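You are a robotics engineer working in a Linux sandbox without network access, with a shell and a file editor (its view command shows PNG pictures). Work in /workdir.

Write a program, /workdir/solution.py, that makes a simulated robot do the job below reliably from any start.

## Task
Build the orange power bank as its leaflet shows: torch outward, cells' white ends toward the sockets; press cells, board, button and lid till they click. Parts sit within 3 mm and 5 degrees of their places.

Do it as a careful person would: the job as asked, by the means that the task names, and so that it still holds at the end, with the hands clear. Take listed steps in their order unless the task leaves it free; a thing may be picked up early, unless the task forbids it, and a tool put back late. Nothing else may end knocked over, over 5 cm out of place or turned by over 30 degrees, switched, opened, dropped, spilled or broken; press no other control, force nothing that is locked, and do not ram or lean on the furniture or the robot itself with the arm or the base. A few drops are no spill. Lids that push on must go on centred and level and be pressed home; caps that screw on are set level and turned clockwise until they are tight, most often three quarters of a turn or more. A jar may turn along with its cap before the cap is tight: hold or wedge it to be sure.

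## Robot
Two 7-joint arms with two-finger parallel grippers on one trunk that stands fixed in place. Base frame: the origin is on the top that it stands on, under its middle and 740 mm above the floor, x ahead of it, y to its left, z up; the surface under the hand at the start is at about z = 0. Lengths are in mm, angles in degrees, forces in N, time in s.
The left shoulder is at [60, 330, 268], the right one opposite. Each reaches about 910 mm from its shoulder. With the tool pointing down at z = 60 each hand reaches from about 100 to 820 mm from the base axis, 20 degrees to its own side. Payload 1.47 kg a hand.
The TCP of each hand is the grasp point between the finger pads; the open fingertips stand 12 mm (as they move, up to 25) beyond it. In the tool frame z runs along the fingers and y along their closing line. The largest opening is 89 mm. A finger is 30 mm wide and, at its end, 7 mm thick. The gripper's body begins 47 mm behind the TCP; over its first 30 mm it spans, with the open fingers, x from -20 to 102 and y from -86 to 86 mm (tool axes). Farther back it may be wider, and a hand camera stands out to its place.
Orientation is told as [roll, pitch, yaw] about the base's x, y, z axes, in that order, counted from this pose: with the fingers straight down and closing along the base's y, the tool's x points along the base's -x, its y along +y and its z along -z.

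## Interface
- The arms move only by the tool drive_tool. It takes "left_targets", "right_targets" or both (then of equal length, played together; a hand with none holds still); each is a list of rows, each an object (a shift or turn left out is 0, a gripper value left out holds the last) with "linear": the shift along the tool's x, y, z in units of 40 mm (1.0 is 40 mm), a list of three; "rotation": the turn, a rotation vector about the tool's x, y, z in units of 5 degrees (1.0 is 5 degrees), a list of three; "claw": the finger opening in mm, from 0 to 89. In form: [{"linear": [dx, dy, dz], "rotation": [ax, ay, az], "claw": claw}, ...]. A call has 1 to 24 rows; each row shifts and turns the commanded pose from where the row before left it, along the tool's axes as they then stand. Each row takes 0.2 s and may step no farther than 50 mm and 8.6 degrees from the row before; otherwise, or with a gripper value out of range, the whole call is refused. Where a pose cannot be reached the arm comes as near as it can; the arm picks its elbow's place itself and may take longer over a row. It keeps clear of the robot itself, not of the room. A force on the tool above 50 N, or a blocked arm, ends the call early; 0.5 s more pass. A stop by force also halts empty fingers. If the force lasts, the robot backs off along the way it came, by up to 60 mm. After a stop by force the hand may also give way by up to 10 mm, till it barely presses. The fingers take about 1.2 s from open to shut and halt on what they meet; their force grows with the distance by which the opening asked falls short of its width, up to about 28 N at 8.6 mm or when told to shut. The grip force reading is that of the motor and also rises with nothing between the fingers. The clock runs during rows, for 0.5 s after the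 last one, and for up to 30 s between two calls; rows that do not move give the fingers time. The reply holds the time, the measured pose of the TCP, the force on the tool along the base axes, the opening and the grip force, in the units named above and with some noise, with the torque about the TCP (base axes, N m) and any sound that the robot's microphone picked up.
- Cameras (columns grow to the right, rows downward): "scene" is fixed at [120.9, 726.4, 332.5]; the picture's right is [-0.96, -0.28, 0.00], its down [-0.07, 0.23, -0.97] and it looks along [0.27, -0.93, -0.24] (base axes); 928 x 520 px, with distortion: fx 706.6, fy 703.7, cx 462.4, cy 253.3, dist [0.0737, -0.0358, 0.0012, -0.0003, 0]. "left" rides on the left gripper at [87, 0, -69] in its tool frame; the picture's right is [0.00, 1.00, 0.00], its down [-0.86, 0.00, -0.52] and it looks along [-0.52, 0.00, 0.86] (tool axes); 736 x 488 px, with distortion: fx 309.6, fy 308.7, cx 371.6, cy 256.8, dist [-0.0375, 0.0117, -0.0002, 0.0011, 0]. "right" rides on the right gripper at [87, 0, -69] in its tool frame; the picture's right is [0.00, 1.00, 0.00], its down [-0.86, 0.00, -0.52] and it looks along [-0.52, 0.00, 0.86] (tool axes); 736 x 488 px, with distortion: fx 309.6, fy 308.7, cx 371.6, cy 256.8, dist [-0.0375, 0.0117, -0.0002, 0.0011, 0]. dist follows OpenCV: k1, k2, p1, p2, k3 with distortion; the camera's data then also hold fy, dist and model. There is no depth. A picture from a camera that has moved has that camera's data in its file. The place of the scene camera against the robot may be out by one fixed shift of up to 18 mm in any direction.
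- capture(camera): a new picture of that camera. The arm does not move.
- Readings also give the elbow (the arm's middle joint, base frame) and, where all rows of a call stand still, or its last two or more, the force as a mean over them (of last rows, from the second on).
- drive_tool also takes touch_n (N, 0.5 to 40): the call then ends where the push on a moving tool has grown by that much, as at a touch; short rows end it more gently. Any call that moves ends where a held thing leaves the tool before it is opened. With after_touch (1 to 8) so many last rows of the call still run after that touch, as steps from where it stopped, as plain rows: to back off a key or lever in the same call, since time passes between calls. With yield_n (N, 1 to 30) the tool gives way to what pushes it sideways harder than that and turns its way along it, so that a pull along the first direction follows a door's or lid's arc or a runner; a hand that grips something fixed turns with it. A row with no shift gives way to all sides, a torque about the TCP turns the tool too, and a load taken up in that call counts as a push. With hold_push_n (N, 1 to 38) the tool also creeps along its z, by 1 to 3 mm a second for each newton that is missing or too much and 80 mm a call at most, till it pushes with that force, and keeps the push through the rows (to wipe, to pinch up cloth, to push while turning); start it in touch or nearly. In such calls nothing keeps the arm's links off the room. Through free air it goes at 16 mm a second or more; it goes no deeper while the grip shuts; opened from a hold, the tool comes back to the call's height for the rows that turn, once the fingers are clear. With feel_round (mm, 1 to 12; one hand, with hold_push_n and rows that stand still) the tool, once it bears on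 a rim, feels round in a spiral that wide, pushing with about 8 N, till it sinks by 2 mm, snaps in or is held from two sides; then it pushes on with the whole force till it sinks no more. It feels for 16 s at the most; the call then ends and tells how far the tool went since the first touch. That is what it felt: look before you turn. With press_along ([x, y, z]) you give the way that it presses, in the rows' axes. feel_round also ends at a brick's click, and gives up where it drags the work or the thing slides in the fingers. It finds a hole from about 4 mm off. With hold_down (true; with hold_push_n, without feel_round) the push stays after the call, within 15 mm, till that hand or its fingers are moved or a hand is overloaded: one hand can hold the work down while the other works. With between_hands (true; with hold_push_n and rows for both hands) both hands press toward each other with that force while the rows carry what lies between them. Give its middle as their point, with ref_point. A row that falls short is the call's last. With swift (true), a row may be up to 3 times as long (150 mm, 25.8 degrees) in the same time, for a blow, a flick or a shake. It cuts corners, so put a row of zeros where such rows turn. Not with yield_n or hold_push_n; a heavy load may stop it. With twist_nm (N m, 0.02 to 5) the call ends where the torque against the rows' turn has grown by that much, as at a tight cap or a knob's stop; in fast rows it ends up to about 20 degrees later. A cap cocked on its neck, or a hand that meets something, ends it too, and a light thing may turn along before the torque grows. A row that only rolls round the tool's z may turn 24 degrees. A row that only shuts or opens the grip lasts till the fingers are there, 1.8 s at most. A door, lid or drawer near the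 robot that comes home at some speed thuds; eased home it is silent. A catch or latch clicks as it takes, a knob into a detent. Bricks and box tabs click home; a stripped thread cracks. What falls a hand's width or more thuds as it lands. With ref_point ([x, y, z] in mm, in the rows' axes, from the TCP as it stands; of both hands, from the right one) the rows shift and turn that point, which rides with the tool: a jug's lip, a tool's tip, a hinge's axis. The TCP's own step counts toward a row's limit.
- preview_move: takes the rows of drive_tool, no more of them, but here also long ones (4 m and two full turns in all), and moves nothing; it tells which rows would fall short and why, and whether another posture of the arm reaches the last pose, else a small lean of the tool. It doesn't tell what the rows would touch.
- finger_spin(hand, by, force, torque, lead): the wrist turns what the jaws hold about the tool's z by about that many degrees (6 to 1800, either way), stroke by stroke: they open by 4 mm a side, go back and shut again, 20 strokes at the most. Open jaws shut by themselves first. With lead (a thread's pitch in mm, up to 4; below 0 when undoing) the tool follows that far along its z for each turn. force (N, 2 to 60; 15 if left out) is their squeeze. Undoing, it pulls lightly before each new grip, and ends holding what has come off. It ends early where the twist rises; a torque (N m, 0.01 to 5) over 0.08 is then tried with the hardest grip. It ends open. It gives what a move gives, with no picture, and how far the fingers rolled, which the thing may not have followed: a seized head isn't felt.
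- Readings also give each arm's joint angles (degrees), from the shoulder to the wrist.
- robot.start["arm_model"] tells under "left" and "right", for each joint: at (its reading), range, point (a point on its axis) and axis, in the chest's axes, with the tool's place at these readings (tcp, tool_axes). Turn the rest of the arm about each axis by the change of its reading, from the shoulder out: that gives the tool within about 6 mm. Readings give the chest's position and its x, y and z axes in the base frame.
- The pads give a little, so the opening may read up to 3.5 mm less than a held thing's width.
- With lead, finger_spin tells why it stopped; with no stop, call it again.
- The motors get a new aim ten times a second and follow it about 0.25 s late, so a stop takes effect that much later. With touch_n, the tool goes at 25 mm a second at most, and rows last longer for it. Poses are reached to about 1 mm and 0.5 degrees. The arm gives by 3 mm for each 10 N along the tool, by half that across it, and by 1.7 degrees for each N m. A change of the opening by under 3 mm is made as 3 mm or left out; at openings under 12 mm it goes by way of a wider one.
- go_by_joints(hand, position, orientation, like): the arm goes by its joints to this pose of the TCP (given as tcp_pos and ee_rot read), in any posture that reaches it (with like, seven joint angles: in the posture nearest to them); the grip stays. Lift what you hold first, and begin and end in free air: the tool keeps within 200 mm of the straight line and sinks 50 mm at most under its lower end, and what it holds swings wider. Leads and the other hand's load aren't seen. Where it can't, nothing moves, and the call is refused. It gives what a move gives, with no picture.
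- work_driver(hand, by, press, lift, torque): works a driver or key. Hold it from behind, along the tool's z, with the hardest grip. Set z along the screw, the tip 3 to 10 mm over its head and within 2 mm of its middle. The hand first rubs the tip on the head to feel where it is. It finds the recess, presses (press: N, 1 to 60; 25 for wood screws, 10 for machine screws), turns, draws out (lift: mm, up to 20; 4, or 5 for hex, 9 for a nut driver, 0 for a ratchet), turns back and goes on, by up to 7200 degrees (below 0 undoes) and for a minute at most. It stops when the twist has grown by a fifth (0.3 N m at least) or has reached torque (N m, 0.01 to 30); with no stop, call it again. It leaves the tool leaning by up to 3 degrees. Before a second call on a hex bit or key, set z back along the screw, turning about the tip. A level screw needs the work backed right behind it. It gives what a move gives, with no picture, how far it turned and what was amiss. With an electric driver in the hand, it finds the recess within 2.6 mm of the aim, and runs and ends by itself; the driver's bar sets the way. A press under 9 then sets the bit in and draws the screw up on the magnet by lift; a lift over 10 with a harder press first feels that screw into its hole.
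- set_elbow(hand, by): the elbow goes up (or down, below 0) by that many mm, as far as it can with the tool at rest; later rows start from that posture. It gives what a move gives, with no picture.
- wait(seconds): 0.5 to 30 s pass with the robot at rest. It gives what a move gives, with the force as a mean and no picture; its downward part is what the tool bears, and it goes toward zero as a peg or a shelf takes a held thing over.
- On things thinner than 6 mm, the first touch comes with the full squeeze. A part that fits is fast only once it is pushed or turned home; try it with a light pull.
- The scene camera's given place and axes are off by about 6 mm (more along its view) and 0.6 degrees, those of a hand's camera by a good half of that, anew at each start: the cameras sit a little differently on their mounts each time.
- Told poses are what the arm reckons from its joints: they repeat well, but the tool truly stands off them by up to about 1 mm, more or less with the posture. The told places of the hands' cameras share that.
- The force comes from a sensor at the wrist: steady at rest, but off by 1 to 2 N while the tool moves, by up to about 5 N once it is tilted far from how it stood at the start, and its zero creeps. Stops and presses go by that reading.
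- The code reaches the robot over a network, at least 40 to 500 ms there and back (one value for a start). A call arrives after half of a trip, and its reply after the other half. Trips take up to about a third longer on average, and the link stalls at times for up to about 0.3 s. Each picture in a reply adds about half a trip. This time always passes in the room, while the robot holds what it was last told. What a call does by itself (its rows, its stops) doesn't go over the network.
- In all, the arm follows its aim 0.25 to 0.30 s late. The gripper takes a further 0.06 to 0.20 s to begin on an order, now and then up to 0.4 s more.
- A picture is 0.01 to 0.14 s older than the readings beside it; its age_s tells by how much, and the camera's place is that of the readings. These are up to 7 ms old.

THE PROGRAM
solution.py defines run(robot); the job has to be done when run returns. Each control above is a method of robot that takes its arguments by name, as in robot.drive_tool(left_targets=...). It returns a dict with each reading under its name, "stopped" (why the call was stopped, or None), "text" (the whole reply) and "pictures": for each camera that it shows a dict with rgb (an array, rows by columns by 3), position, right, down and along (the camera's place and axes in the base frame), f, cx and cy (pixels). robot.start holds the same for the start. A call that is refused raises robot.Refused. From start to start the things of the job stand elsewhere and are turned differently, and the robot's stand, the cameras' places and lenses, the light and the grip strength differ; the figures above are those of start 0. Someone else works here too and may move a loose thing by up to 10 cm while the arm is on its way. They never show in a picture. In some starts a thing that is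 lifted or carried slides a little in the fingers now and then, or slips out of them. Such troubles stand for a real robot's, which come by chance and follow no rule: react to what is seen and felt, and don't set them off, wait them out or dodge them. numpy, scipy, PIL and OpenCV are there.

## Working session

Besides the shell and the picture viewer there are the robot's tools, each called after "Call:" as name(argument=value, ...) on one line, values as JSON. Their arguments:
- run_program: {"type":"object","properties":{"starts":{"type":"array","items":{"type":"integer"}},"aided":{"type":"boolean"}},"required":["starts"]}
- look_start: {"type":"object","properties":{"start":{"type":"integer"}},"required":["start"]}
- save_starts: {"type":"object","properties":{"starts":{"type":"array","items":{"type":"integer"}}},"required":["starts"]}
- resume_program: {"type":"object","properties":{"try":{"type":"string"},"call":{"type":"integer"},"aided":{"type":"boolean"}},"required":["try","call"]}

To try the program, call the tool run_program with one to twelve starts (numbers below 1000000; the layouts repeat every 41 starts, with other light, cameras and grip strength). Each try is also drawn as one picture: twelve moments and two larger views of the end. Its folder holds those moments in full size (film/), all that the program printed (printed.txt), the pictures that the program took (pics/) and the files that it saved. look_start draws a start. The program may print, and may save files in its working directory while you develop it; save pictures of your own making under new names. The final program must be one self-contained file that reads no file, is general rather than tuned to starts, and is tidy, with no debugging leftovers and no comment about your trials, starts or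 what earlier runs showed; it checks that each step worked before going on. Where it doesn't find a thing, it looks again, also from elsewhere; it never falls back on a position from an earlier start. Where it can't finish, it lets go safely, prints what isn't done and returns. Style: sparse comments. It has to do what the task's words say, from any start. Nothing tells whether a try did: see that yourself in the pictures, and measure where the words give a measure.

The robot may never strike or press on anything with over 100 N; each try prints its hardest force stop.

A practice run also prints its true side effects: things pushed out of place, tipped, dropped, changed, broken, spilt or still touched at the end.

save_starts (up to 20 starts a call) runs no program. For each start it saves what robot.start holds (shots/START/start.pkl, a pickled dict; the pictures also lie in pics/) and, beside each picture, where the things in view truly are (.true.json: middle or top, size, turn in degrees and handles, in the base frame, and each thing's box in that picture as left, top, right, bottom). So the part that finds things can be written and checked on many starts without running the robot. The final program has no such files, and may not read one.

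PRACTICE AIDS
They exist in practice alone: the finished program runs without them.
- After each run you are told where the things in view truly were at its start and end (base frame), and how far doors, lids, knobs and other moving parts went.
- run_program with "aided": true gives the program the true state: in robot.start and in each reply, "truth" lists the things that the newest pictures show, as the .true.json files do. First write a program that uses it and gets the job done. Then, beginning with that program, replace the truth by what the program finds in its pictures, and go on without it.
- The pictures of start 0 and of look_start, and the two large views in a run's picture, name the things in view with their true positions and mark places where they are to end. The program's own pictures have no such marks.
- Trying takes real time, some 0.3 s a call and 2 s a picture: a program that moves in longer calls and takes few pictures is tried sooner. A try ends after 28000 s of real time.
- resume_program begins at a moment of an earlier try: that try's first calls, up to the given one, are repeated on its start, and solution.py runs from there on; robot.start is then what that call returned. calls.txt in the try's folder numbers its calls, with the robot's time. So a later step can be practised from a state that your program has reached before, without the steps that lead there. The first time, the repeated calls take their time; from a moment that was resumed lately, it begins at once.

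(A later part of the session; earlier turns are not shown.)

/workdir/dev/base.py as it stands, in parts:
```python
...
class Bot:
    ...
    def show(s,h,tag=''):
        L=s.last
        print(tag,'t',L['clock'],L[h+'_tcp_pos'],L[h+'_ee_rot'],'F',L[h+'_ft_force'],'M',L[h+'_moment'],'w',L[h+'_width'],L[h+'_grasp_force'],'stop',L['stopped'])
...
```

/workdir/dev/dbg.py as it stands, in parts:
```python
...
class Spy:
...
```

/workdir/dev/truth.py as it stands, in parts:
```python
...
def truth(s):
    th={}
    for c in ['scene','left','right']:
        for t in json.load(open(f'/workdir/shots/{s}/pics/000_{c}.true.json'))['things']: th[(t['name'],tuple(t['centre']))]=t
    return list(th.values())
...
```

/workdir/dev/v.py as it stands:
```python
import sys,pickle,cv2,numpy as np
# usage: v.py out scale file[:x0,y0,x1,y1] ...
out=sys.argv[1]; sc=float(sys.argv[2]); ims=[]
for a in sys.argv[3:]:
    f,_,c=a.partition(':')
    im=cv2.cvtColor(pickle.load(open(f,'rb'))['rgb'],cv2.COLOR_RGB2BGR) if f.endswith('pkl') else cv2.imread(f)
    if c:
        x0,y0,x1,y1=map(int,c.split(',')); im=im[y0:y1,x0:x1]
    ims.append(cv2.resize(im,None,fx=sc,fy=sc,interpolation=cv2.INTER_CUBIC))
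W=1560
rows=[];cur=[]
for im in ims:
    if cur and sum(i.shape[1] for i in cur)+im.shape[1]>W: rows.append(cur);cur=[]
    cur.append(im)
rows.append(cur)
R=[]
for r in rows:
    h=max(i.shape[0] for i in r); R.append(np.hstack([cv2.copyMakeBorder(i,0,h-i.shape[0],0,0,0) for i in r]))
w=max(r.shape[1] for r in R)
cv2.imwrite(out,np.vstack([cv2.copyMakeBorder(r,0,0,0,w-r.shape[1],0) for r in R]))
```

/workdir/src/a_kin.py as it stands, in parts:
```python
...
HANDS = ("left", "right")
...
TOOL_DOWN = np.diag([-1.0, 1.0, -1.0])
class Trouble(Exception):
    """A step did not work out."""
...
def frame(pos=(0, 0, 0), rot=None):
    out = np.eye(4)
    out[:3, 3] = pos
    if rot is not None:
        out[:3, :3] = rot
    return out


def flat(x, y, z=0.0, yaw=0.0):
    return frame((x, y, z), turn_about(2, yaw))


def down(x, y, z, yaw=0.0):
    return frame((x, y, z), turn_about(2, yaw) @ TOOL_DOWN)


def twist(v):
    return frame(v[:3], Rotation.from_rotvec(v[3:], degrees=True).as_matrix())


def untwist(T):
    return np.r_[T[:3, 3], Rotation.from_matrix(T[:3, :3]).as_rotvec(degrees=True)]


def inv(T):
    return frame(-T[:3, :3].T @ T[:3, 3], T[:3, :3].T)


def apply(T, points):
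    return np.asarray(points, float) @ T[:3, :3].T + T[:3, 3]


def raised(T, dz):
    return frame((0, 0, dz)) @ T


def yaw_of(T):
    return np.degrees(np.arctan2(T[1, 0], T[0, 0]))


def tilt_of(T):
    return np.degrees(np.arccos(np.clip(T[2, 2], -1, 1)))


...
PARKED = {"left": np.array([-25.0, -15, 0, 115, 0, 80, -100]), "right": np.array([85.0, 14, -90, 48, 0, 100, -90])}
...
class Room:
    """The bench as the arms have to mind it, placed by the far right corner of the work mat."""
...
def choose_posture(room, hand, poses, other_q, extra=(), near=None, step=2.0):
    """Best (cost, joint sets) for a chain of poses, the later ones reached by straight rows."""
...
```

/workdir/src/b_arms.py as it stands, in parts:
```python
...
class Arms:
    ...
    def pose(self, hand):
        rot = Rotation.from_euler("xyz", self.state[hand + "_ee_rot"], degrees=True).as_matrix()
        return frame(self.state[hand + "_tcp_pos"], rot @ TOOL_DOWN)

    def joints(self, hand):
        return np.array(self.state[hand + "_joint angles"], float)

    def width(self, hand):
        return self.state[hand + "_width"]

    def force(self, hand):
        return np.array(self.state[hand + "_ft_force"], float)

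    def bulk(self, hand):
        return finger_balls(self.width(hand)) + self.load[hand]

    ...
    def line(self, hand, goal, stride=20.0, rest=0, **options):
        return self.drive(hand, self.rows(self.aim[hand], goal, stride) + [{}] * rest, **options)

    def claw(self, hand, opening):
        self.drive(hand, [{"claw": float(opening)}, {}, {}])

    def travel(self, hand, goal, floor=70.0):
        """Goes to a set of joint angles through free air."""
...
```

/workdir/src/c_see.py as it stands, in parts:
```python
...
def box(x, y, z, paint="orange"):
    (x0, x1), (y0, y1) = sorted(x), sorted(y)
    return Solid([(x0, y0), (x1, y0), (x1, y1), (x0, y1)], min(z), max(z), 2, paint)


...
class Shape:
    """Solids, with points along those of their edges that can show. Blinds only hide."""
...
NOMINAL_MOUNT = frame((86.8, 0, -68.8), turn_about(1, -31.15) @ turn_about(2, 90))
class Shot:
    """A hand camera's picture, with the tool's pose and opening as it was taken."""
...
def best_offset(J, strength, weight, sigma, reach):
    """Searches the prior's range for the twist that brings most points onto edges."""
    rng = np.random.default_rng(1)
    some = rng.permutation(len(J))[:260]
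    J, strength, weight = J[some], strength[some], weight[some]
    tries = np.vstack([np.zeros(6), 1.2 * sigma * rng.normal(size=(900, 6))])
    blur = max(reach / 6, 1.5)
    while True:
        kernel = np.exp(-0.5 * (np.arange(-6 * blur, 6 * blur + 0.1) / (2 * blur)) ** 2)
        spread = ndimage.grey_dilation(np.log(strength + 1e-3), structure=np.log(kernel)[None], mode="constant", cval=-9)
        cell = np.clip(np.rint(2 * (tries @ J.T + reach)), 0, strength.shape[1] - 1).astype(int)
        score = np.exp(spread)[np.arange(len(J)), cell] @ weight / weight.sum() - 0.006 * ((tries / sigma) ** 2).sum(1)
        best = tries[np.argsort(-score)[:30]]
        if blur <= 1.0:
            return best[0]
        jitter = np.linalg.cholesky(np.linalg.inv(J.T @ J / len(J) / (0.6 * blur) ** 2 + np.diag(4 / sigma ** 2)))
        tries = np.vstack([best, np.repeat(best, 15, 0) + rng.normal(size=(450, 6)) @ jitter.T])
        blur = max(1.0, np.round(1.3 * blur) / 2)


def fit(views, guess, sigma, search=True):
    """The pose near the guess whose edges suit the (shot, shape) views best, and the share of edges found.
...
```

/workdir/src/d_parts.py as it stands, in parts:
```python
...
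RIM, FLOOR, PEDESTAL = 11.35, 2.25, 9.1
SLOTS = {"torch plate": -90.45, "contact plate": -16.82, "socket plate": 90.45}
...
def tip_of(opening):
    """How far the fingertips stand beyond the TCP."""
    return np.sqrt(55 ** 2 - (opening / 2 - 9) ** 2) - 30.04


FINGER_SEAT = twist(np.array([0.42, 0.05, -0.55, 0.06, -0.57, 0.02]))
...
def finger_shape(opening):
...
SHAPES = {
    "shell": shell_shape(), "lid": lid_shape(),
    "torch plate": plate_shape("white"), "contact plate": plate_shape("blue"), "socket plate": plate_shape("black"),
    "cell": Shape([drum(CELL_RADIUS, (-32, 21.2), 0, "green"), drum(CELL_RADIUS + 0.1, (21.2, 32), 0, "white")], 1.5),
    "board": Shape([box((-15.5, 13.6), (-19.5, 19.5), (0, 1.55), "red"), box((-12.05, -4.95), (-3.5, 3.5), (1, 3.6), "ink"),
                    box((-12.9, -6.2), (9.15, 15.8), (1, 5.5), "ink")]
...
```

```bash
cd /workdir; python3 - <<'E'
s=open('src/c_see.py').read()
s=s.replace('''    rng = np.random.default_rng(1)
    some = rng.permutation(len(J))[:260]
    J, strength, weight = J[some], strength[some], weight[some]
''','''    rng = np.random.default_rng(1)
    leverage = (J @ np.linalg.inv(J.T @ J / len(J) + np.diag(1 / sigma ** 2)) * J).sum(1)
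    some = np.argsort(rng.uniform(size=len(J)) / (leverage + 1e-6))[:300]
    weight = weight * (leverage + 0.5) ** (0.8 if len(J) <= 300 else 0.4)
    J, strength, weight = J[some], strength[some], weight[some]
''')
open('src/c_see.py','w').write(s)
E
python3 dev/f8.py | grep plate
cat > dev/xp.py <<'E'
class X(Arms):
    def __init__(s,robot,corner=(505,-420)):
        super().__init__(Spy(robot),Room(corner)); s.mount={h:NOMINAL_MOUNT for h in HANDS}; s.truth={}; s.n=0
        s.note(robot.start)
    def note(s,r):
        for t in r.get('truth',[]): s.truth[t['name']+(str([round(v/15) for v in t['centre'][:2]]) if 'cell' in t['name'] or 'pad' in t['name'] else '')]=t
    def tr(s,name): return [v for k,v in s.truth.items() if name in k and 'rest' not in k]
    def look(s,h,name=None,show=None):
        r=s.robot.capture(camera=h); s.state=r; s.note(r); p=dict(r['pictures'][h])
        sh=Shot(p,r[h+'_tcp_pos'],r[h+'_width'],s.mount[h]); sh.blinds=[(finger_shape(round(sh.opening)),sh.tool@FINGER_SEAT)]
        if name:
            p['state']={k:v for k,v in r.items() if k not in('pictures','text','arm_model')}; p['mount']=s.mount[h]; pickle.dump(p,open(name+'.pkl','wb'))
        if show: print('   truth',[(t['name'].split()[0],t['centre'],t['yaw'],t['tilt'],t['foot_top_z']) for t in r['truth'] if any(k in t['name'] for k in show.split(',')) and 'rest' not in t['name']])
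        return sh
    def calibrate(s,h):
        V=[]
        for w in (89,50,15):
            s.claw(h,w); sh=s.look(h); sh.camera=NOMINAL_MOUNT.copy(); sh.blinds=[]; V.append((sh,finger_shape(sh.opening)))
        T,q=fit(V,FINGER_SEAT,[4,3,4,.4,.4,.4]); T,q=fit(V,T,[1,1,1,.3,.3,.3],False)
        s.mount[h]=FINGER_SEAT@inv(T)@NOMINAL_MOUNT; print('mount',h,untwist(inv(NOMINAL_MOUNT)@s.mount[h]).round(3).tolist(),q)
    def go(s,h,*Ts):
        c,ch=choose_posture(s.room,h,Ts,s.joints(HANDS[h=='left']),s.bulk(h),s.joints(h))
        if ch is None: raise Trouble('no posture')
        s.travel(h,ch[0])
    def cost(s,h,*Ts): return choose_posture(s.room,h,Ts,s.joints(HANDS[h=='left']),s.bulk(h),s.joints(h))[0]
    def say(s,h,tag,ref=None):
        st=s.state; extra=[l for l in st['text'].split('\n') if not l.startswith(('left_','right_','clock','chest','left joints','right joints','hardest','stops so','taken'))]
        T=s.pose(h); print('#%d'%s.robot.n,tag,'tip z %.1f'%(T[2,3]-tip_of(s.width(h))),'err',(T[:3,3]-s.aim[h][:3,3])@s.aim[h][:3,:3] if ref is None else untwist(inv(ref)@T),'F',s.force(h),'M',st[h+'_moment'],'w',s.width(h),'g',st[h+'_grasp_force'],extra)
def grip(x,y,z,yaw): return down(x,y,z,yaw)
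def xyzr(T): return np.r_[T[:3,3],yaw_of(T),tilt_of(T)]
E
cat > dev/e8.py <<'E'
def run(robot):
    A=X(robot); A.travel('right',PARKED['right']); h='left'
    A.go(h,down(280,100,160,0)); A.calibrate(h); A.claw(h,16)
    t=A.tr('shell')[0]; S=flat(*t['centre'][:2],0,t['yaw'])
    for name in SLOTS:
        t=A.tr(name)[0]; P=flat(*t['centre'][:2],4,t['yaw']); seat=flat(SLOTS[name],0,FLOOR)
        Gs=[grip(0,0,12+tip_of(2.5),y) for y in(90,-90)]
        G=min(Gs,key=lambda G:A.cost(h,raised(P@G,40),P@G)+A.cost(h,raised(S@seat@G,40),S@seat@G))
        A.go(h,raised(P@G,40)@twist(np.array([-70,0,0,0,0,0.]))); a=A.look(h,name[:5]+'_a')
        A.line(h,raised(P@G,22),rest=1); b=A.look(h,name[:5]+'_b')
        for s in(a,b): s.blinds.append((Shape([box((-4,4),(-23,23),(-4,6))]),P))
        P,q=fit([(a,SHAPES[name]),(b,SHAPES[name])],P,[1.5,1.5,1,.1,2,2]); print(name,xyzr(P),q)
        P=flat(*apply(P,[0,0,12])[:2],P[2,3],yaw_of(P))
        A.line(h,P@G,10,rest=2); A.say(h,'at'); A.claw(h,0); A.say(h,'shut'); G1=inv(P)@A.pose(h)
        A.line(h,raised(P@G,50),8); A.say(h,'up'); c=A.look(h,name[:5]+'_c',name)
        A.go(h,raised(S@seat@G,45),S@seat@G); d=A.look(h,name[:5]+'_d',name)
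        S,q=fit([(d,SHAPES['shell'])],S,[2,2,1,.1,.1,1.5]); print('shell',xyzr(S),q); S=flat(*S[:3,3],yaw_of(S))
        A.line(h,raised(S@seat@G,13),10,rest=3); e=A.look(h,name[:5]+'_e',name)
        S,q=fit([(e,SHAPES['shell'])],S,[1,1,1,.1,.1,.5]); print('shell',xyzr(S),q); S=flat(*S[:3,3],yaw_of(S))
        A.line(h,raised(S@seat@G,11),10,rest=3); A.say(h,'over',S@seat@G)
        A.line(h,raised(S@seat@G,-2),1.5,touch_n=4); A.say(h,'down',S@seat@G); A.look(h,name[:5]+'_f',name)
        A.claw(h,12); A.say(h,'open'); A.line(h,raised(S@seat@G,50),8); A.look(h,name[:5]+'_g',name+',shell'); A.claw(h,16)
E
cat > mk.sh <<'E'
cat src/a_kin.py src/b_arms.py src/c_see.py src/d_parts.py dev/dbg.py dev/xp.py "$@" > solution.py
E
sh mk.sh dev/e8.py
```

```text
torch plate 21 [-0.31 -0.46  0.07 -0.08  0.88] [0.17 1.8  0.05 0.1  0.08] min q 0.66 bad 4 0.02s
contact plate 21 [-0.23  0.16  0.03 -0.21  0.97] [0.2  1.28 0.02 0.17 0.05] min q 0.74 bad 3 0.02s
socket plate 18 [ 0.12  0.2   0.02 -0.04  0.89] [2.1  1.1  0.07 1.02 0.12] min q 0.52 bad 5 0.02s
torch plate 21 [-0.34 -0.84  0.07  0.12  0.94] [0.27 0.49 0.03 0.06 0.04] min q 0.89 bad 1 0.02s
contact plate 18 [ 0.16 -0.21  0.01  0.17  0.97] [0.21 1.46 0.02 0.21 0.07] min q 0.74 bad 3 0.02s
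socket plate 18 [ 0.11  0.33 -0.    0.03  0.94] [0.81 1.01 0.09 0.43 0.1 ] min q 0.65 bad 4 0.02s
```

Call:
run_program(starts=[13], aided=true)

```text
start 13: the program crashed; ended at 12 s after 5 calls; force stops 0; side effects: none; picture: runs/012_start13/film.png
truly, at the start (base frame, mm): orange bank shell middle [309.0, -130.0, 6.0], turned -84.0 degrees; white torch plate middle [256.0, -257.0, 15.0], turned -89.0 degrees; blue contact plate middle [256.0, -295.0, 15.0], turned -89.0 degrees; black socket plate middle [257.0, -333.0, 15.0], turned -89.0 degrees; grey foam pad middle [413.0, -298.0, 15.0], turned -88.0 degrees; grey foam pad middle [475.0, -296.0, 15.0], turned -88.0 degrees; green battery cell middle [165.0, -217.0, 9.0], turned -26.0 degrees; green battery cell middle [99.0, 48.0, 9.0], turned 109.0 degrees; green battery cell middle [470.0, -33.0, 9.0], turned -89.0 degrees; red power board middle [331.0, -306.0, 17.0], turned -86.0 degrees; yellow push button middle [303.0, -379.0, 7.0], turned -65.0 degrees; orange bank lid middle [402.0, -137.0, 7.0], turned -96.0 degrees; leaflet middle [619.0, -112.0, 133.0], turned -89.0 degrees; white cell rest middle [305.0, 45.0, 3.0], turned -90.0 degrees; power board rest middle [331.0, -305.0, 7.0], turned -86.0 degrees; grey plate rest middle [256.0, -295.0, 5.0], turned -89.0 degrees
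truly, at the end (base frame, mm): orange bank shell middle [309.0, -130.0, 6.0], turned -84.0 degrees; blue contact plate middle [256.0, -295.0, 15.0], turned -89.0 degrees; black socket plate middle [257.0, -333.0, 15.0], turned -89.0 degrees; grey foam pad middle [413.0, -298.0, 15.0], turned -88.0 degrees; grey foam pad middle [475.0, -296.0, 15.0], turned -88.0 degrees; green battery cell middle [169.0, -139.0, 9.0], turned -113.0 degrees; green battery cell middle [99.0, 48.0, 9.0], turned 109.0 degrees; green battery cell middle [470.0, -33.0, 9.0], turned -89.0 degrees; red power board middle [331.0, -306.0, 17.0], turned -86.0 degrees; yellow push button middle [303.0, -379.0, 7.0], turned -65.0 degrees; orange bank lid middle [402.0, -137.0, 7.0], turned -96.0 degrees; white cell rest middle [305.0, 45.0, 3.0], turned -90.0 degrees; purple back cover middle [325.0, 450.0, 35.0], turned -90.0 degrees; clamped phone middle [329.0, 450.0, 19.0], turned -90.0 degrees; leaflet middle [619.0, -112.0, 133.0], turned -89.0 degrees; grey plate rest middle [256.0, -295.0, 5.0], turned -89.0 degrees
Traceback (most recent call last):
  File "solution.py", line 804, in run
    A.go(h,down(280,100,160,0)); A.calibrate(h); A.claw(h,16)
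                                 ~~~~~~~~~~~^^^
  File "solution.py", line 789, in calibrate
    s.claw(h,w); sh=s.look(h); sh.camera=NOMINAL_MOUNT.copy(); sh.blinds=[]; V.append((sh,finger_shape(sh.opening)))
                    ~~~~~~^^^
  File "solution.py", line 781, in look
    sh=Shot(p,r[h+'_tcp_pos'],r[h+'_width'],s.mount[h]); sh.blinds=[(finger_shape(round(sh.opening)),sh.tool@FINGER_SEAT)]
              ~^^^^^^^^^^^^^^
KeyError: 'left_tcp_pos'
```

```bash
cd /workdir; python3 - <<'E'
s=open('dev/xp.py').read()
s=s.replace("r=s.robot.capture(camera=h); s.state=r; s.note(r); p=dict(r['pictures'][h])","s.state=r=s.robot.wait(seconds=.5); c=s.robot.capture(camera=h); s.note(c); p=dict(c['pictures'][h])")
s=s.replace("for t in r['truth'] if any","for t in c['truth'] if any")
open('dev/xp.py','w').write(s)
E
sh mk.sh dev/e8.py
```

```text
(no output)
```

Call:
run_program(starts=[13], aided=true)

```text
start 13: the program crashed; ended at 104 s after 75 calls; force stops 0; side effects: none; picture: runs/013_start13/film.png
truly, at the start (base frame, mm): orange bank shell middle [309.0, -130.0, 6.0], turned -84.0 degrees; white torch plate middle [256.0, -257.0, 15.0], turned -89.0 degrees; blue contact plate middle [256.0, -295.0, 15.0], turned -89.0 degrees; black socket plate middle [257.0, -333.0, 15.0], turned -89.0 degrees; grey foam pad middle [413.0, -298.0, 15.0], turned -88.0 degrees; grey foam pad middle [475.0, -296.0, 15.0], turned -88.0 degrees; green battery cell middle [165.0, -217.0, 9.0], turned -26.0 degrees; green battery cell middle [99.0, 48.0, 9.0], turned 109.0 degrees; green battery cell middle [470.0, -33.0, 9.0], turned -89.0 degrees; red power board middle [331.0, -306.0, 17.0], turned -86.0 degrees; yellow push button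 middle [303.0, -379.0, 7.0], turned -65.0 degrees; orange bank lid middle [402.0, -137.0, 7.0], turned -96.0 degrees; leaflet middle [619.0, -112.0, 133.0], turned -89.0 degrees; white cell rest middle [305.0, 45.0, 3.0], turned -90.0 degrees; power board rest middle [331.0, -305.0, 7.0], turned -86.0 degrees; grey plate rest middle [256.0, -295.0, 5.0], turned -89.0 degrees
truly, at the end (base frame, mm): orange bank shell middle [310.0, -130.0, 6.0], turned -84.0 degrees; white torch plate middle [300.0, -40.0, 14.0], turned -84.0 degrees; blue contact plate middle [308.0, -114.0, 14.0], turned -84.0 degrees; grey foam pad middle [413.0, -298.0, 15.0], turned -88.0 degrees; grey foam pad middle [475.0, -296.0, 15.0], turned -88.0 degrees; green battery cell middle [99.0, 48.0, 9.0], turned 109.0 degrees; green battery cell middle [470.0, -33.0, 9.0], turned -89.0 degrees; red power board middle [331.0, -306.0, 17.0], turned -86.0 degrees; yellow push button middle [303.0, -379.0, 7.0], turned -65.0 degrees; orange bank lid middle [402.0, -137.0, 7.0], turned -96.0 degrees; grey plate rest middle [256.0, -295.0, 5.0], turned -89.0 degrees; power board rest middle [331.0, -305.0, 7.0], turned -86.0 degrees; foam pad rest middle [444.0, -297.0, 7.0], turned -88.0 degrees; white cell rest middle [305.0, 45.0, 3.0], turned -90.0 degrees; leaflet middle [619.0, -112.0, 133.0], turned -89.0 degrees
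30.0, 6.0], -84.0, 0, [0.0, 12.0]), ('white', [300.0, -40.0, 14.0], -84.0, 0, [3.0, 24.0])]
contact plate [ 255.78 -294.87    4.38  -88.84    0.25] 0.946079974760784
#46 at tip z 16.0 err [ 0.27  0.33 -0.21] F [ 0.3  0.1 -0.1] M [-0.02, 0.03, 0.02] w 16.1 g 0.2 []
#47 shut tip z 16.5 err [ 0.37  0.44 -0.11] F [0. 0. 0.] M [0.01, -0.02, 0.02] w 2.3 g 24.9 []
#48 up tip z 65.3 err [ 0.38 -0.26  1.09] F [ 0.   0.  -0.2] M [0.01, 0.0, 0.01] w 2.3 g 24.3 []
   truth [('blue', [256.0, -295.0, 65.0], -89.0, 0, [54.0, 75.0])]
   truth [('blue', [308.0, -113.0, 58.0], -84.0, 0, [48.0, 69.0])]
shell [ 309.01 -130.17    0.79  -84.05    0.01] 0.932335823249841
   truth [('blue', [307.0, -113.0, 26.0], -84.0, 0, [15.0, 37.0])]
shell [ 308.91 -130.35    0.71  -84.      0.02] 0.917573129347426
#57 over tip z 25.8 err [ -0.39  -0.63 -10.83   0.3    0.     0.2 ] F [ 0.3  0.2 -0.4] M [-0.02, 0.04, 0.02] w 2.3 g 24.7 []
#58 down tip z 15.3 err [ 0.01 -0.58 -0.33  0.3   0.    0.2 ] F [0.  0.  0.5] M [-0.01, -0.04, 0.01] w 2.3 g 24.3 ["stopped in row 9 (left hand): the force on the tool changed by as much as was asked; the commanded pose now lies on the row's line, as far along as the tool got"]
   truth [('blue', [308.0, -114.0, 14.0], -84.0, 0, [3.0, 24.0])]
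#61 open tip z 14.7 err [-0.01  0.1   0.1 ] F [ 0.  -0.1  0.1] M [0.02, 0.0, 0.01] w 12.0 g 0.1 []
   truth [('orange', [310.0, -130.0, 6.0], -84.0, 0, [0.0, 12.0]), ('blue', [308.0, -114.0, 14.0], -84.0, 0, [3.0, 24.0])]
REFUSED go_by_joints it found no way there; nothing moved
REFUSED go_by_joints it found no way there; nothing moved
REFUSED go_by_joints it found no way there; nothing moved
REFUSED go_by_joints it found no way there; nothing moved
REFUSED go_by_joints it found no way there; nothing moved
REFUSED go_by_joints it found no way there; nothing moved
Traceback (most recent call last):
  File "solution.py", line 810, in run
    A.go(h,raised(P@G,40)@twist(np.array([-70,0,0,0,0,0.]))); a=A.look(h,name[:5]+'_a')
    ~~~~^^^^^^^^^^^^^^^^^^^^^^^^^^^^^^^^^^^^^^^^^^^^^^^^^^^^
  File "solution.py", line 795, in go
    s.travel(h,ch[0])
    ~~~~~~~~^^^^^^^^^
  File "solution.py", line 408, in travel
    raise Trouble("no clear way for the %s arm" % hand)
<run_path>.Trouble: no clear way for the left arm
```

```bash
cd /workdir; R=runs/013_start13; head -16 $R/printed.txt | cut -c1-330; grep -m2 REFUSED $R/log.txt | cut -c1-420; tail -12 $R/log.txt | head -6 | cut -c1-250; python3 dev/v.py /tmp/a.png 1 $R/torch_{a,b,c,e}.pkl $R/conta_{e,g}.pkl
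```

```text
mount left [-2.491, -2.114, 1.422, -0.196, -0.101, -0.175] 0.9777740304648164
torch plate [ 255.1  -257.31    4.22  -88.83    0.25] 0.9666358530723071
#20 at tip z 15.4 err [-0.    0.16  0.34] F [-0.1  0.1 -0.2] M [0.0, -0.01, 0.01] w 14.7 g 0.1 []
#21 shut tip z 16.0 err [0.   0.06 0.24] F [ 0.   0.  -0.1] M [0.01, -0.01, 0.02] w 2.3 g 24.2 []
#22 up tip z 65.6 err [-0.4   0.25  0.64] F [0.  0.  0.1] M [0.01, 0.0, 0.0] w 2.3 g 24.8 []
   truth [('white', [256.0, -257.0, 64.0], -89.0, 0, [54.0, 75.0])]
   truth [('white', [300.0, -40.0, 58.0], -84.0, 0, [47.0, 68.0])]
shell [ 309.09 -130.47    0.71  -84.02    0.01] 0.9426240667584116
   truth [('white', [300.0, -40.0, 27.0], -84.0, 0, [16.0, 37.0])]
shell [ 308.9  -130.36    0.73  -84.04    0.02] 0.9591156265862294
#31 over tip z 26.0 err [ -0.25  -0.43 -11.01  -0.3    0.    -0.14] F [ 0.1  0.3 -0.1] M [-0.03, 0.01, 0.02] w 2.3 g 24.3 []
#32 down tip z 14.8 err [-0.08 -0.11  0.19 -0.2  -0.1  -0.14] F [-0.6  0.7  3.5] M [0.02, 0.05, 0.01] w 2.3 g 24.1 []
   truth [('white', [300.0, -40.0, 13.0], -84.0, 0, [3.0, 24.0])]
#35 open tip z 12.9 err [-0.06 -0.31 -0.41] F [-0.3  0.1  0.1] M [0.0, -0.06, 0.01] w 12.0 g 0.1 []
   truth [('orange', [309.0, -130.0, 6.0], -84.0, 0, [0.0, 12.0]), ('white', [300.0, -40.0, 14.0], -84.0, 0, [3.0, 24.0])]
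contact plate [ 255.78 -294.87    4.38  -88.84    0.25] 0.946079974760784
REFUSED go_by_joints {'hand': 'left', 'position': [187.0106613385013, -334.2216684504656, 80.41123965478991], 'orientation': [-5.3166152055344145e-11, -8.507347661978614e-11, -179.00000000014688], 'like': [79.43106396931725, 50.62959936407092, -0.41966663864893283, 66.30817235008321, 0.3639082173213889, 63.06344870140568, 80.0]} it found no way there; nothing moved
REFUSED go_by_joints {'hand': 'left', 'position': [187.0106613385013, -334.2216684504656, 80.41123965478991], 'orientation': [-5.3166152055344145e-11, -8.507347661978614e-11, -179.00000000014688], 'like': [79.43106396931725, 50.62959936407092, -0.41966663864893283, 66.30817235008321, 0.3639082173213889, 63.06344870140568, 80.0]} it found no way there; nothing moved
#64 capture None {'camera': 'left'}
#65 drive_tool left {} t=93.9 p=[307.1, -113.1, 89.1] r=[0.3, -0.2, 6.3] F=[-0.2, -0.1, -0.3] M=[0.03, -0.05, 0.01] w=16.1 g=0.1 q=[60.7, 17.8, 0.3, 118.5, -0.5, 43.8, -112.3]
REFUSED go_by_joints {'hand': 'left', 'position': [187.0106613385013, -334.2216684504656, 80.41123965478991], 'orientation': [-5.3166152055344145e-11, -8.507347661978614e-11, -179.00000000014688], 'like': [79.43106396931725, 50.62959936407092, -0.419
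#66 go_by_joints left {} t=98.5 p=[255.2, -245.4, 122.3] r=[-4.6, -3.1, 157.3] F=[0.1, -0.1, 0.0] M=[0.02, 0.01, 0.02] w=16.1 g=0.1 q=[73.4, 36.9, -2.5, 81.7, 0.8, 66.9, 48.1] dq=0.8
REFUSED go_by_joints {'hand': 'left', 'position': [187.0106613385013, -334.2216684504656, 80.41123965478991], 'orientation': [-5.3166152055344145e-11, -8.507347661978614e-11, -179.00000000014688], 'like': [79.43106396931725, 50.62959936407092, -0.419
#67 go_by_joints left {} t=100.2 p=[208.5, -321.8, 189.7] r=[3.0, 0.6, 173.6] F=[0.2, 0.1, 0.1] M=[-0.01, 0.02, 0.02] w=16.1 g=0.1 q=[73.2, 40.3, 6.2, 66.7, -3.8, 70.1, 72.6] dq=0.5
```

View /tmp/a.png

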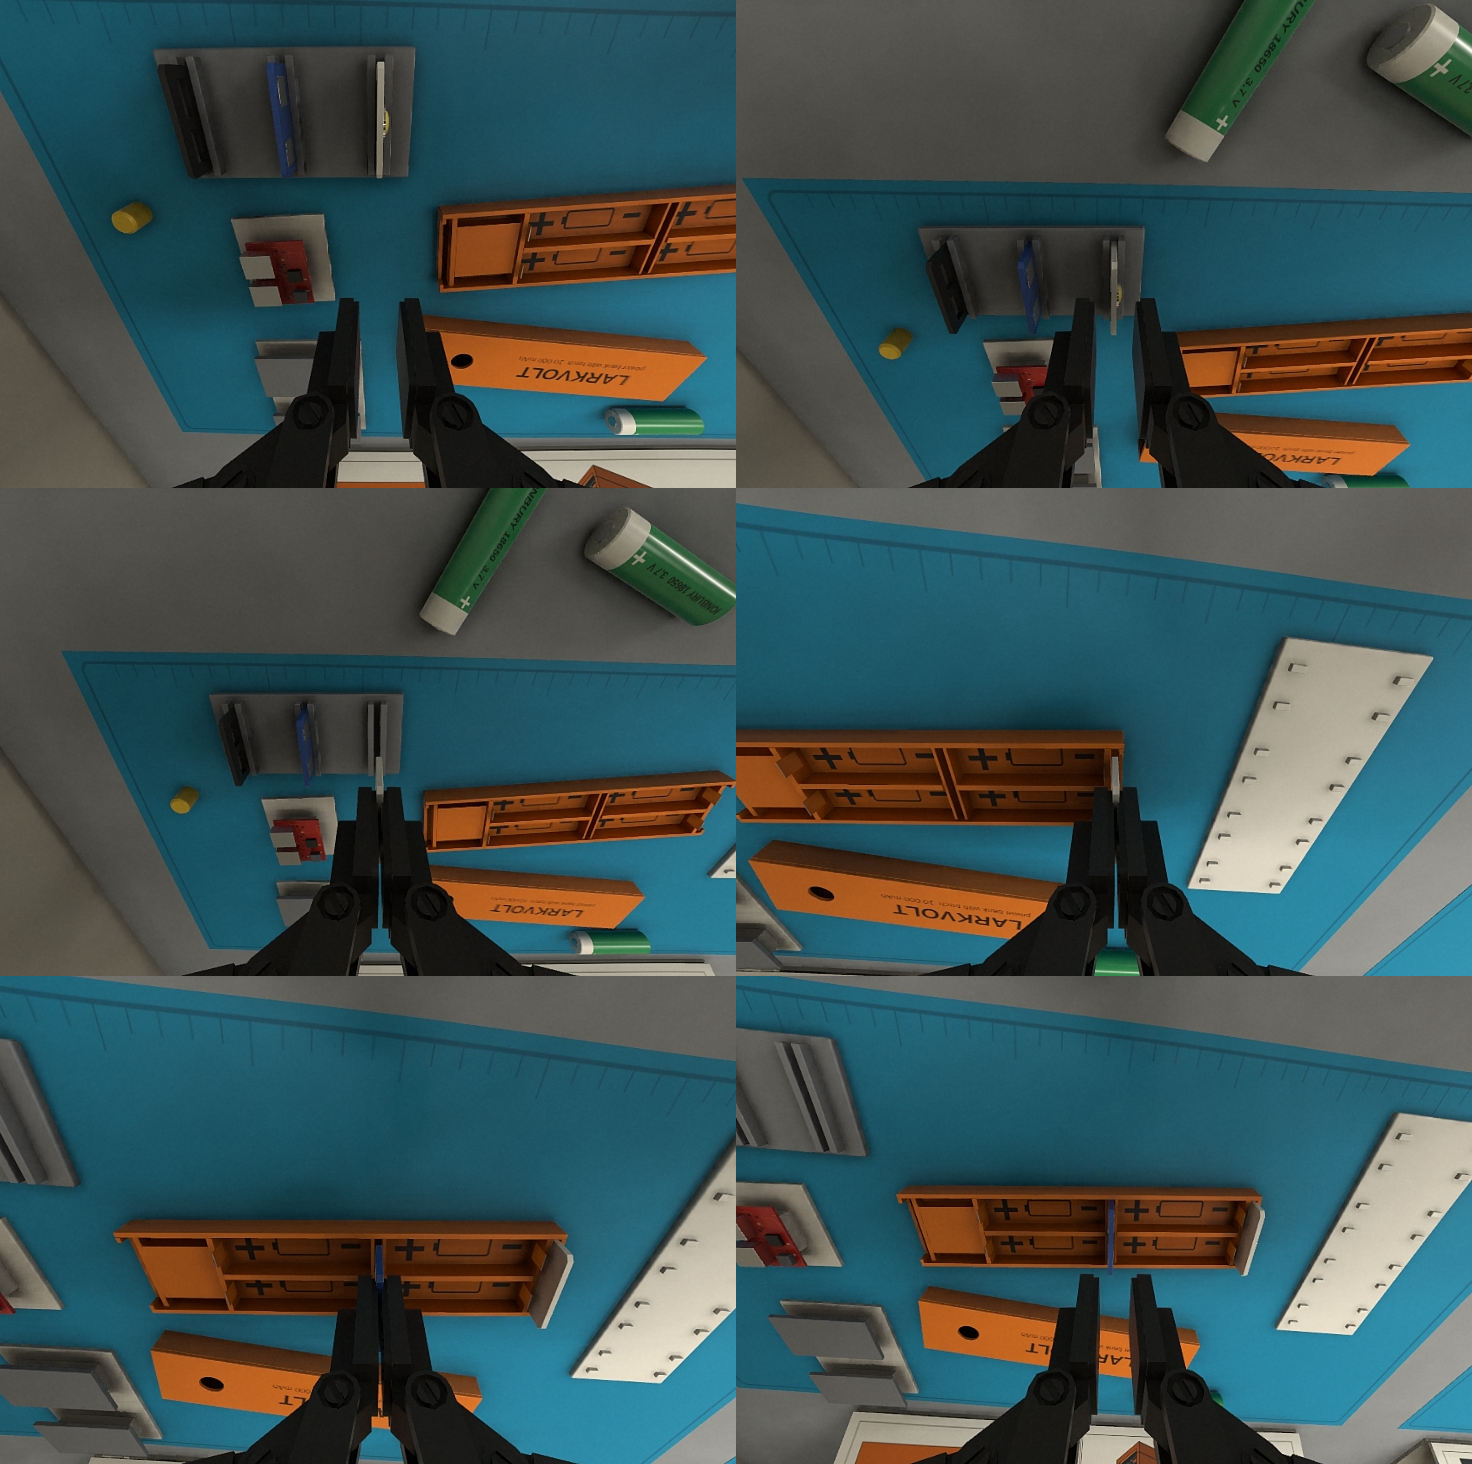

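```bash
cd /workdir; sed -n 63,68p runs/013_start13/calls.txt | cut -c1-150; cat > dev/e9.py <<'E'
def run(robot):
    A=X(robot); h='left'; A.mount[h]=NOMINAL_MOUNT@twist(np.array([-2.491, -2.114, 1.422, -0.196, -0.101, -0.175]))
    S=flat(309.5,-130,0,-84)
    def shell(name,S,sig=1.5):
        S,q=fit([(A.look(h,name),SHAPES['shell'])],S,[sig,sig,1,.1,.1,1]); print('shell',xyzr(S),q); return flat(*S[:3,3],yaw_of(S))
    name='socket plate'; P=flat(257,-333,4,-89); seat=flat(SLOTS[name],0,FLOOR); G=grip(0,0,12+tip_of(2.5),90)
    A.go(h,raised(P@G,40)@twist(np.array([-70,0,0,0,0,0.]))); a=A.look(h)
    A.line(h,raised(P@G,22),rest=1); b=A.look(h)
    for s in(a,b): s.blinds.append((Shape([box((-4,4),(-23,23),(-4,6))]),P))
    P,q=fit([(a,SHAPES[name]),(b,SHAPES[name])],P,[1.5,1.5,1,.1,2,2]); print(name,xyzr(P),q)
    P=flat(*apply(P,[0,0,12])[:2],P[2,3],yaw_of(P))
    A.line(h,P@G,10,rest=2); A.claw(h,0); A.line(h,raised(P@G,50),8)
    A.go(h,raised(S@seat@G,45),S@seat@G); S=shell(None,S)
    A.line(h,raised(S@seat@G,12),10,rest=3); A.say(h,'over',S@seat@G)
    A.line(h,raised(S@seat@G,-2),1.5,touch_n=4); A.say(h,'down',S@seat@G)
    A.claw(h,12); A.line(h,raised(S@seat@G,50),8); A.look(h,'plates','plate')
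    cells=[(169,-139,-113),(165,-217,-26),(99,48,109),(470,-33,-89)]
    for k,((x,y,yaw),bay,s) in enumerate(zip(cells,(0,0,1,1),(1,-1,1,-1))):
        P=flat(x,y,9.25,yaw); seat=flat(BAYS[bay],s*LANE,FLOOR+CELL_RADIUS); A.claw(h,32)
        Gs=[grip(0,0,tip_of(18.5)-2.5,y) for y in(0,180)]
        G=min(Gs,key=lambda G:A.cost(h,raised(P@G,40),P@G)+A.cost(h,raised(S@seat@G,40),S@seat@G))
        A.go(h,raised(P@G,30),P@G); a=A.look(h,f'cell{k}_a')
        P,q=fit([(a,SHAPES['cell'])],P,[2,2,.7,.01,.1,2]); print('cell',xyzr(P),q); P=flat(*P[:3,3],yaw_of(P))
        A.line(h,P@G,10,rest=2); A.say(h,'at'); A.claw(h,12); A.say(h,'shut')
        A.line(h,raised(P@G,50),8); A.say(h,'up')
        A.go(h,raised(S@seat@G,35),S@seat@G); S=shell(f'cell{k}_b',S); b=A.look(h,None,'cell')
        H,q=fit([(b,SHAPES['cell'])],b.tool@inv(G),[1.5,.1,1,.01,2,.3]); print('in hand',untwist(G@inv(b.tool)@H),q)
        lift=3.5 if s>0 else 11.5
        A.line(h,raised(S@seat@G,14),10,rest=2)
        A.line(h,raised(S@seat@G,lift),1.5,rest=2,touch_n=4); A.say(h,'down',S@seat@G); A.look(h,f'cell{k}_c','cell')
        A.claw(h,22.5); A.say(h,'open'); A.line(h,raised(S@seat@G,30),8); A.look(h,f'cell{k}_d','cell,shell')
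        A.claw(h,0); T=S@seat@grip(0,0,tip_of(0)+9.25,yaw_of(G@frame(rot=TOOL_DOWN)))
        A.line(h,raised(T,8),10); A.line(h,raised(T,-3),1,touch_n=3); A.say(h,'touch',T)
        for j in range(14):
            A.line(h,raised(A.aim[h],-1),1,rest=1); A.say(h,'press',T)
            if A.force(h)[2]>30 or A.state['stopped']: break
        A.line(h,raised(T,40),10); A.look(h,f'cell{k}_e','cell,shell')
E
sh mk.sh dev/e9.py
```

```text
63 91.9 s wait
64 92.1 s capture
65 93.9 s drive_tool
66 98.5 s go_by_joints
67 100.2 s go_by_joints
68 101.6 s go_by_joints
```

Call:
resume_program(try="013_start13", call=65, aided=true)

```text
start 13: the program crashed; ended at 236 s after 99 calls; force stops 0; side effects: none; picture: runs/014_start13/film.png
truly, at the start (base frame, mm): orange bank shell middle [309.0, -130.0, 6.0], turned -84.0 degrees; white torch plate middle [256.0, -257.0, 15.0], turned -89.0 degrees; blue contact plate middle [256.0, -295.0, 15.0], turned -89.0 degrees; black socket plate middle [257.0, -333.0, 15.0], turned -89.0 degrees; grey foam pad middle [413.0, -298.0, 15.0], turned -88.0 degrees; grey foam pad middle [475.0, -296.0, 15.0], turned -88.0 degrees; green battery cell middle [165.0, -217.0, 9.0], turned -26.0 degrees; green battery cell middle [99.0, 48.0, 9.0], turned 109.0 degrees; green battery cell middle [470.0, -33.0, 9.0], turned -89.0 degrees; red power board middle [331.0, -306.0, 17.0], turned -86.0 degrees; yellow push button middle [303.0, -379.0, 7.0], turned -65.0 degrees; orange bank lid middle [402.0, -137.0, 7.0], turned -96.0 degrees; leaflet middle [619.0, -112.0, 133.0], turned -89.0 degrees; white cell rest middle [305.0, 45.0, 3.0], turned -90.0 degrees; power board rest middle [331.0, -305.0, 7.0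], turned -86.0 degrees; grey plate rest middle [256.0, -295.0, 5.0], turned -89.0 degrees
truly, at the end (base frame, mm): orange bank shell middle [308.0, -130.0, 6.0], turned -84.0 degrees; white torch plate middle [298.0, -41.0, 14.0], turned -84.0 degrees; blue contact plate middle [306.0, -114.0, 14.0], turned -84.0 degrees; grey foam pad middle [413.0, -298.0, 15.0], turned -88.0 degrees; grey foam pad middle [475.0, -296.0, 15.0], turned -88.0 degrees; green battery cell middle [313.0, -76.0, 12.0], turned -84.0 degrees; green battery cell middle [99.0, 48.0, 9.0], turned 109.0 degrees; green battery cell middle [470.0, -33.0, 9.0], turned -89.0 degrees; red power board middle [331.0, -306.0, 17.0], turned -86.0 degrees; yellow push button middle [303.0, -379.0, 7.0], turned -65.0 degrees; orange bank lid middle [402.0, -137.0, 7.0], turned -96.0 degrees; white cell rest middle [305.0, 45.0, 3.0], turned -90.0 degrees; grey plate rest middle [256.0, -295.0, 5.0], turned -89.0 degrees; power board rest middle [331.0, -305.0, 7.0], turned -86.0 degrees; foam pad rest middle [444.0, -297.0, 7.0], turned -88.0 degrees; leaflet middle [619.0, -112.0, 133.0], turned -89.0 degrees
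4] w 0.0 g 22.6 []
#82 press tip z 17.5 err [-0.28  0.22  3.97  0.1   0.1  -0.13] F [ 0.3 -0.2 -0.3] M [0.04, 0.05, 0.04] w 0.0 g 23.0 []
#83 press tip z 16.7 err [-0.57  0.09  4.77  0.1   0.1  -0.13] F [ 0.2 -0.4  0. ] M [0.07, 0.04, 0.03] w 0.0 g 22.5 []
#84 press tip z 15.6 err [-0.35 -0.09  5.87  0.1   0.1  -0.13] F [ 0.3 -0.4  0. ] M [0.08, 0.05, 0.03] w 0.0 g 22.3 []
#85 press tip z 14.6 err [-0.47  0.1   6.87  0.1   0.1  -0.13] F [0. 0. 0.] M [0.01, 0.01, 0.04] w 0.0 g 22.9 []
#86 press tip z 13.6 err [-0.47  0.1   7.87  0.1   0.1  -0.13] F [ 0.2 -0.4  0. ] M [0.08, 0.03, 0.03] w 0.0 g 23.2 []
#87 press tip z 12.7 err [-0.38  0.21  8.77  0.1   0.1  -0.13] F [ 0.2 -0.3 -0.3] M [0.06, 0.04, 0.05] w 0.0 g 22.9 []
#88 press tip z 11.3 err [-0.37  0.11 10.17  0.1   0.1  -0.13] F [0.3 0.1 0. ] M [0.01, 0.05, 0.03] w 0.0 g 22.7 []
#89 press tip z 10.4 err [-0.36  0.01 11.07  0.1   0.1  -0.13] F [ 0.3 -0.1  0.3] M [0.02, 0.04, 0.03] w 0.0 g 22.7 []
#90 press tip z 9.5 err [-0.47  0.1  11.97  0.1   0.1  -0.13] F [ 0.1 -0.2  0. ] M [0.04, 0.02, 0.04] w 0.0 g 22.8 []
#91 press tip z 8.4 err [-0.28  0.22 13.07  0.1   0.1  -0.13] F [ 0.1 -0.2 -0.2] M [0.05, 0.02, 0.03] w 0.0 g 22.5 []
#92 press tip z 7.2 err [-0.47  0.1  14.27  0.1   0.1  -0.13] F [ 0.2 -0.3 -0.2] M [0.06, 0.04, 0.03] w 0.0 g 22.7 []
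#93 press tip z 6.4 err [-0.48  0.2  15.07  0.1   0.1  -0.13] F [ 0.3 -0.4  0.1] M [0.07, 0.05, 0.03] w 0.0 g 22.6 []
#94 press tip z 5.1 err [-0.59  0.29 16.37  0.1   0.1  -0.13] F [ 0.2 -0.3  0.1] M [0.05, 0.03, 0.04] w 0.0 g 23.1 []
#95 press tip z 4.6 err [-0.38  0.21 16.87  0.1   0.1  -0.13] F [ 0.5 -0.3  0.4] M [0.05, 0.09, 0.03] w 0.0 g 22.6 []
   truth [('orange', [308.0, -130.0, 6.0], -84.0, 0, [0.0, 12.0]), ('green', [313.0, -76.0, 12.0], -84.0, 2, [3.0, 22.0]), ('green', [93.0, -171.0, 9.0], -26.0, 22, [-3.0, 21.0]), ('green', [99.0, 48.0, 9.0], 109.0, 0, [0.0, 18.0]), ('green', [470.0, -33.0, 9.0], -89.0, 0, [0.0, 18.0])]
Traceback (most recent call last):
  File "solution.py", line 823, in run
    A.go(h,raised(P@G,30),P@G); a=A.look(h,f'cell{k}_a')
    ~~~~^^^^^^^^^^^^^^^^^^^^^^
  File "solution.py", line 794, in go
    if ch is None: raise Trouble('no posture')
                   ^^^^^^^^^^^^^^^^^^^^^^^^^^^
<run_path>.Trouble: no posture
```

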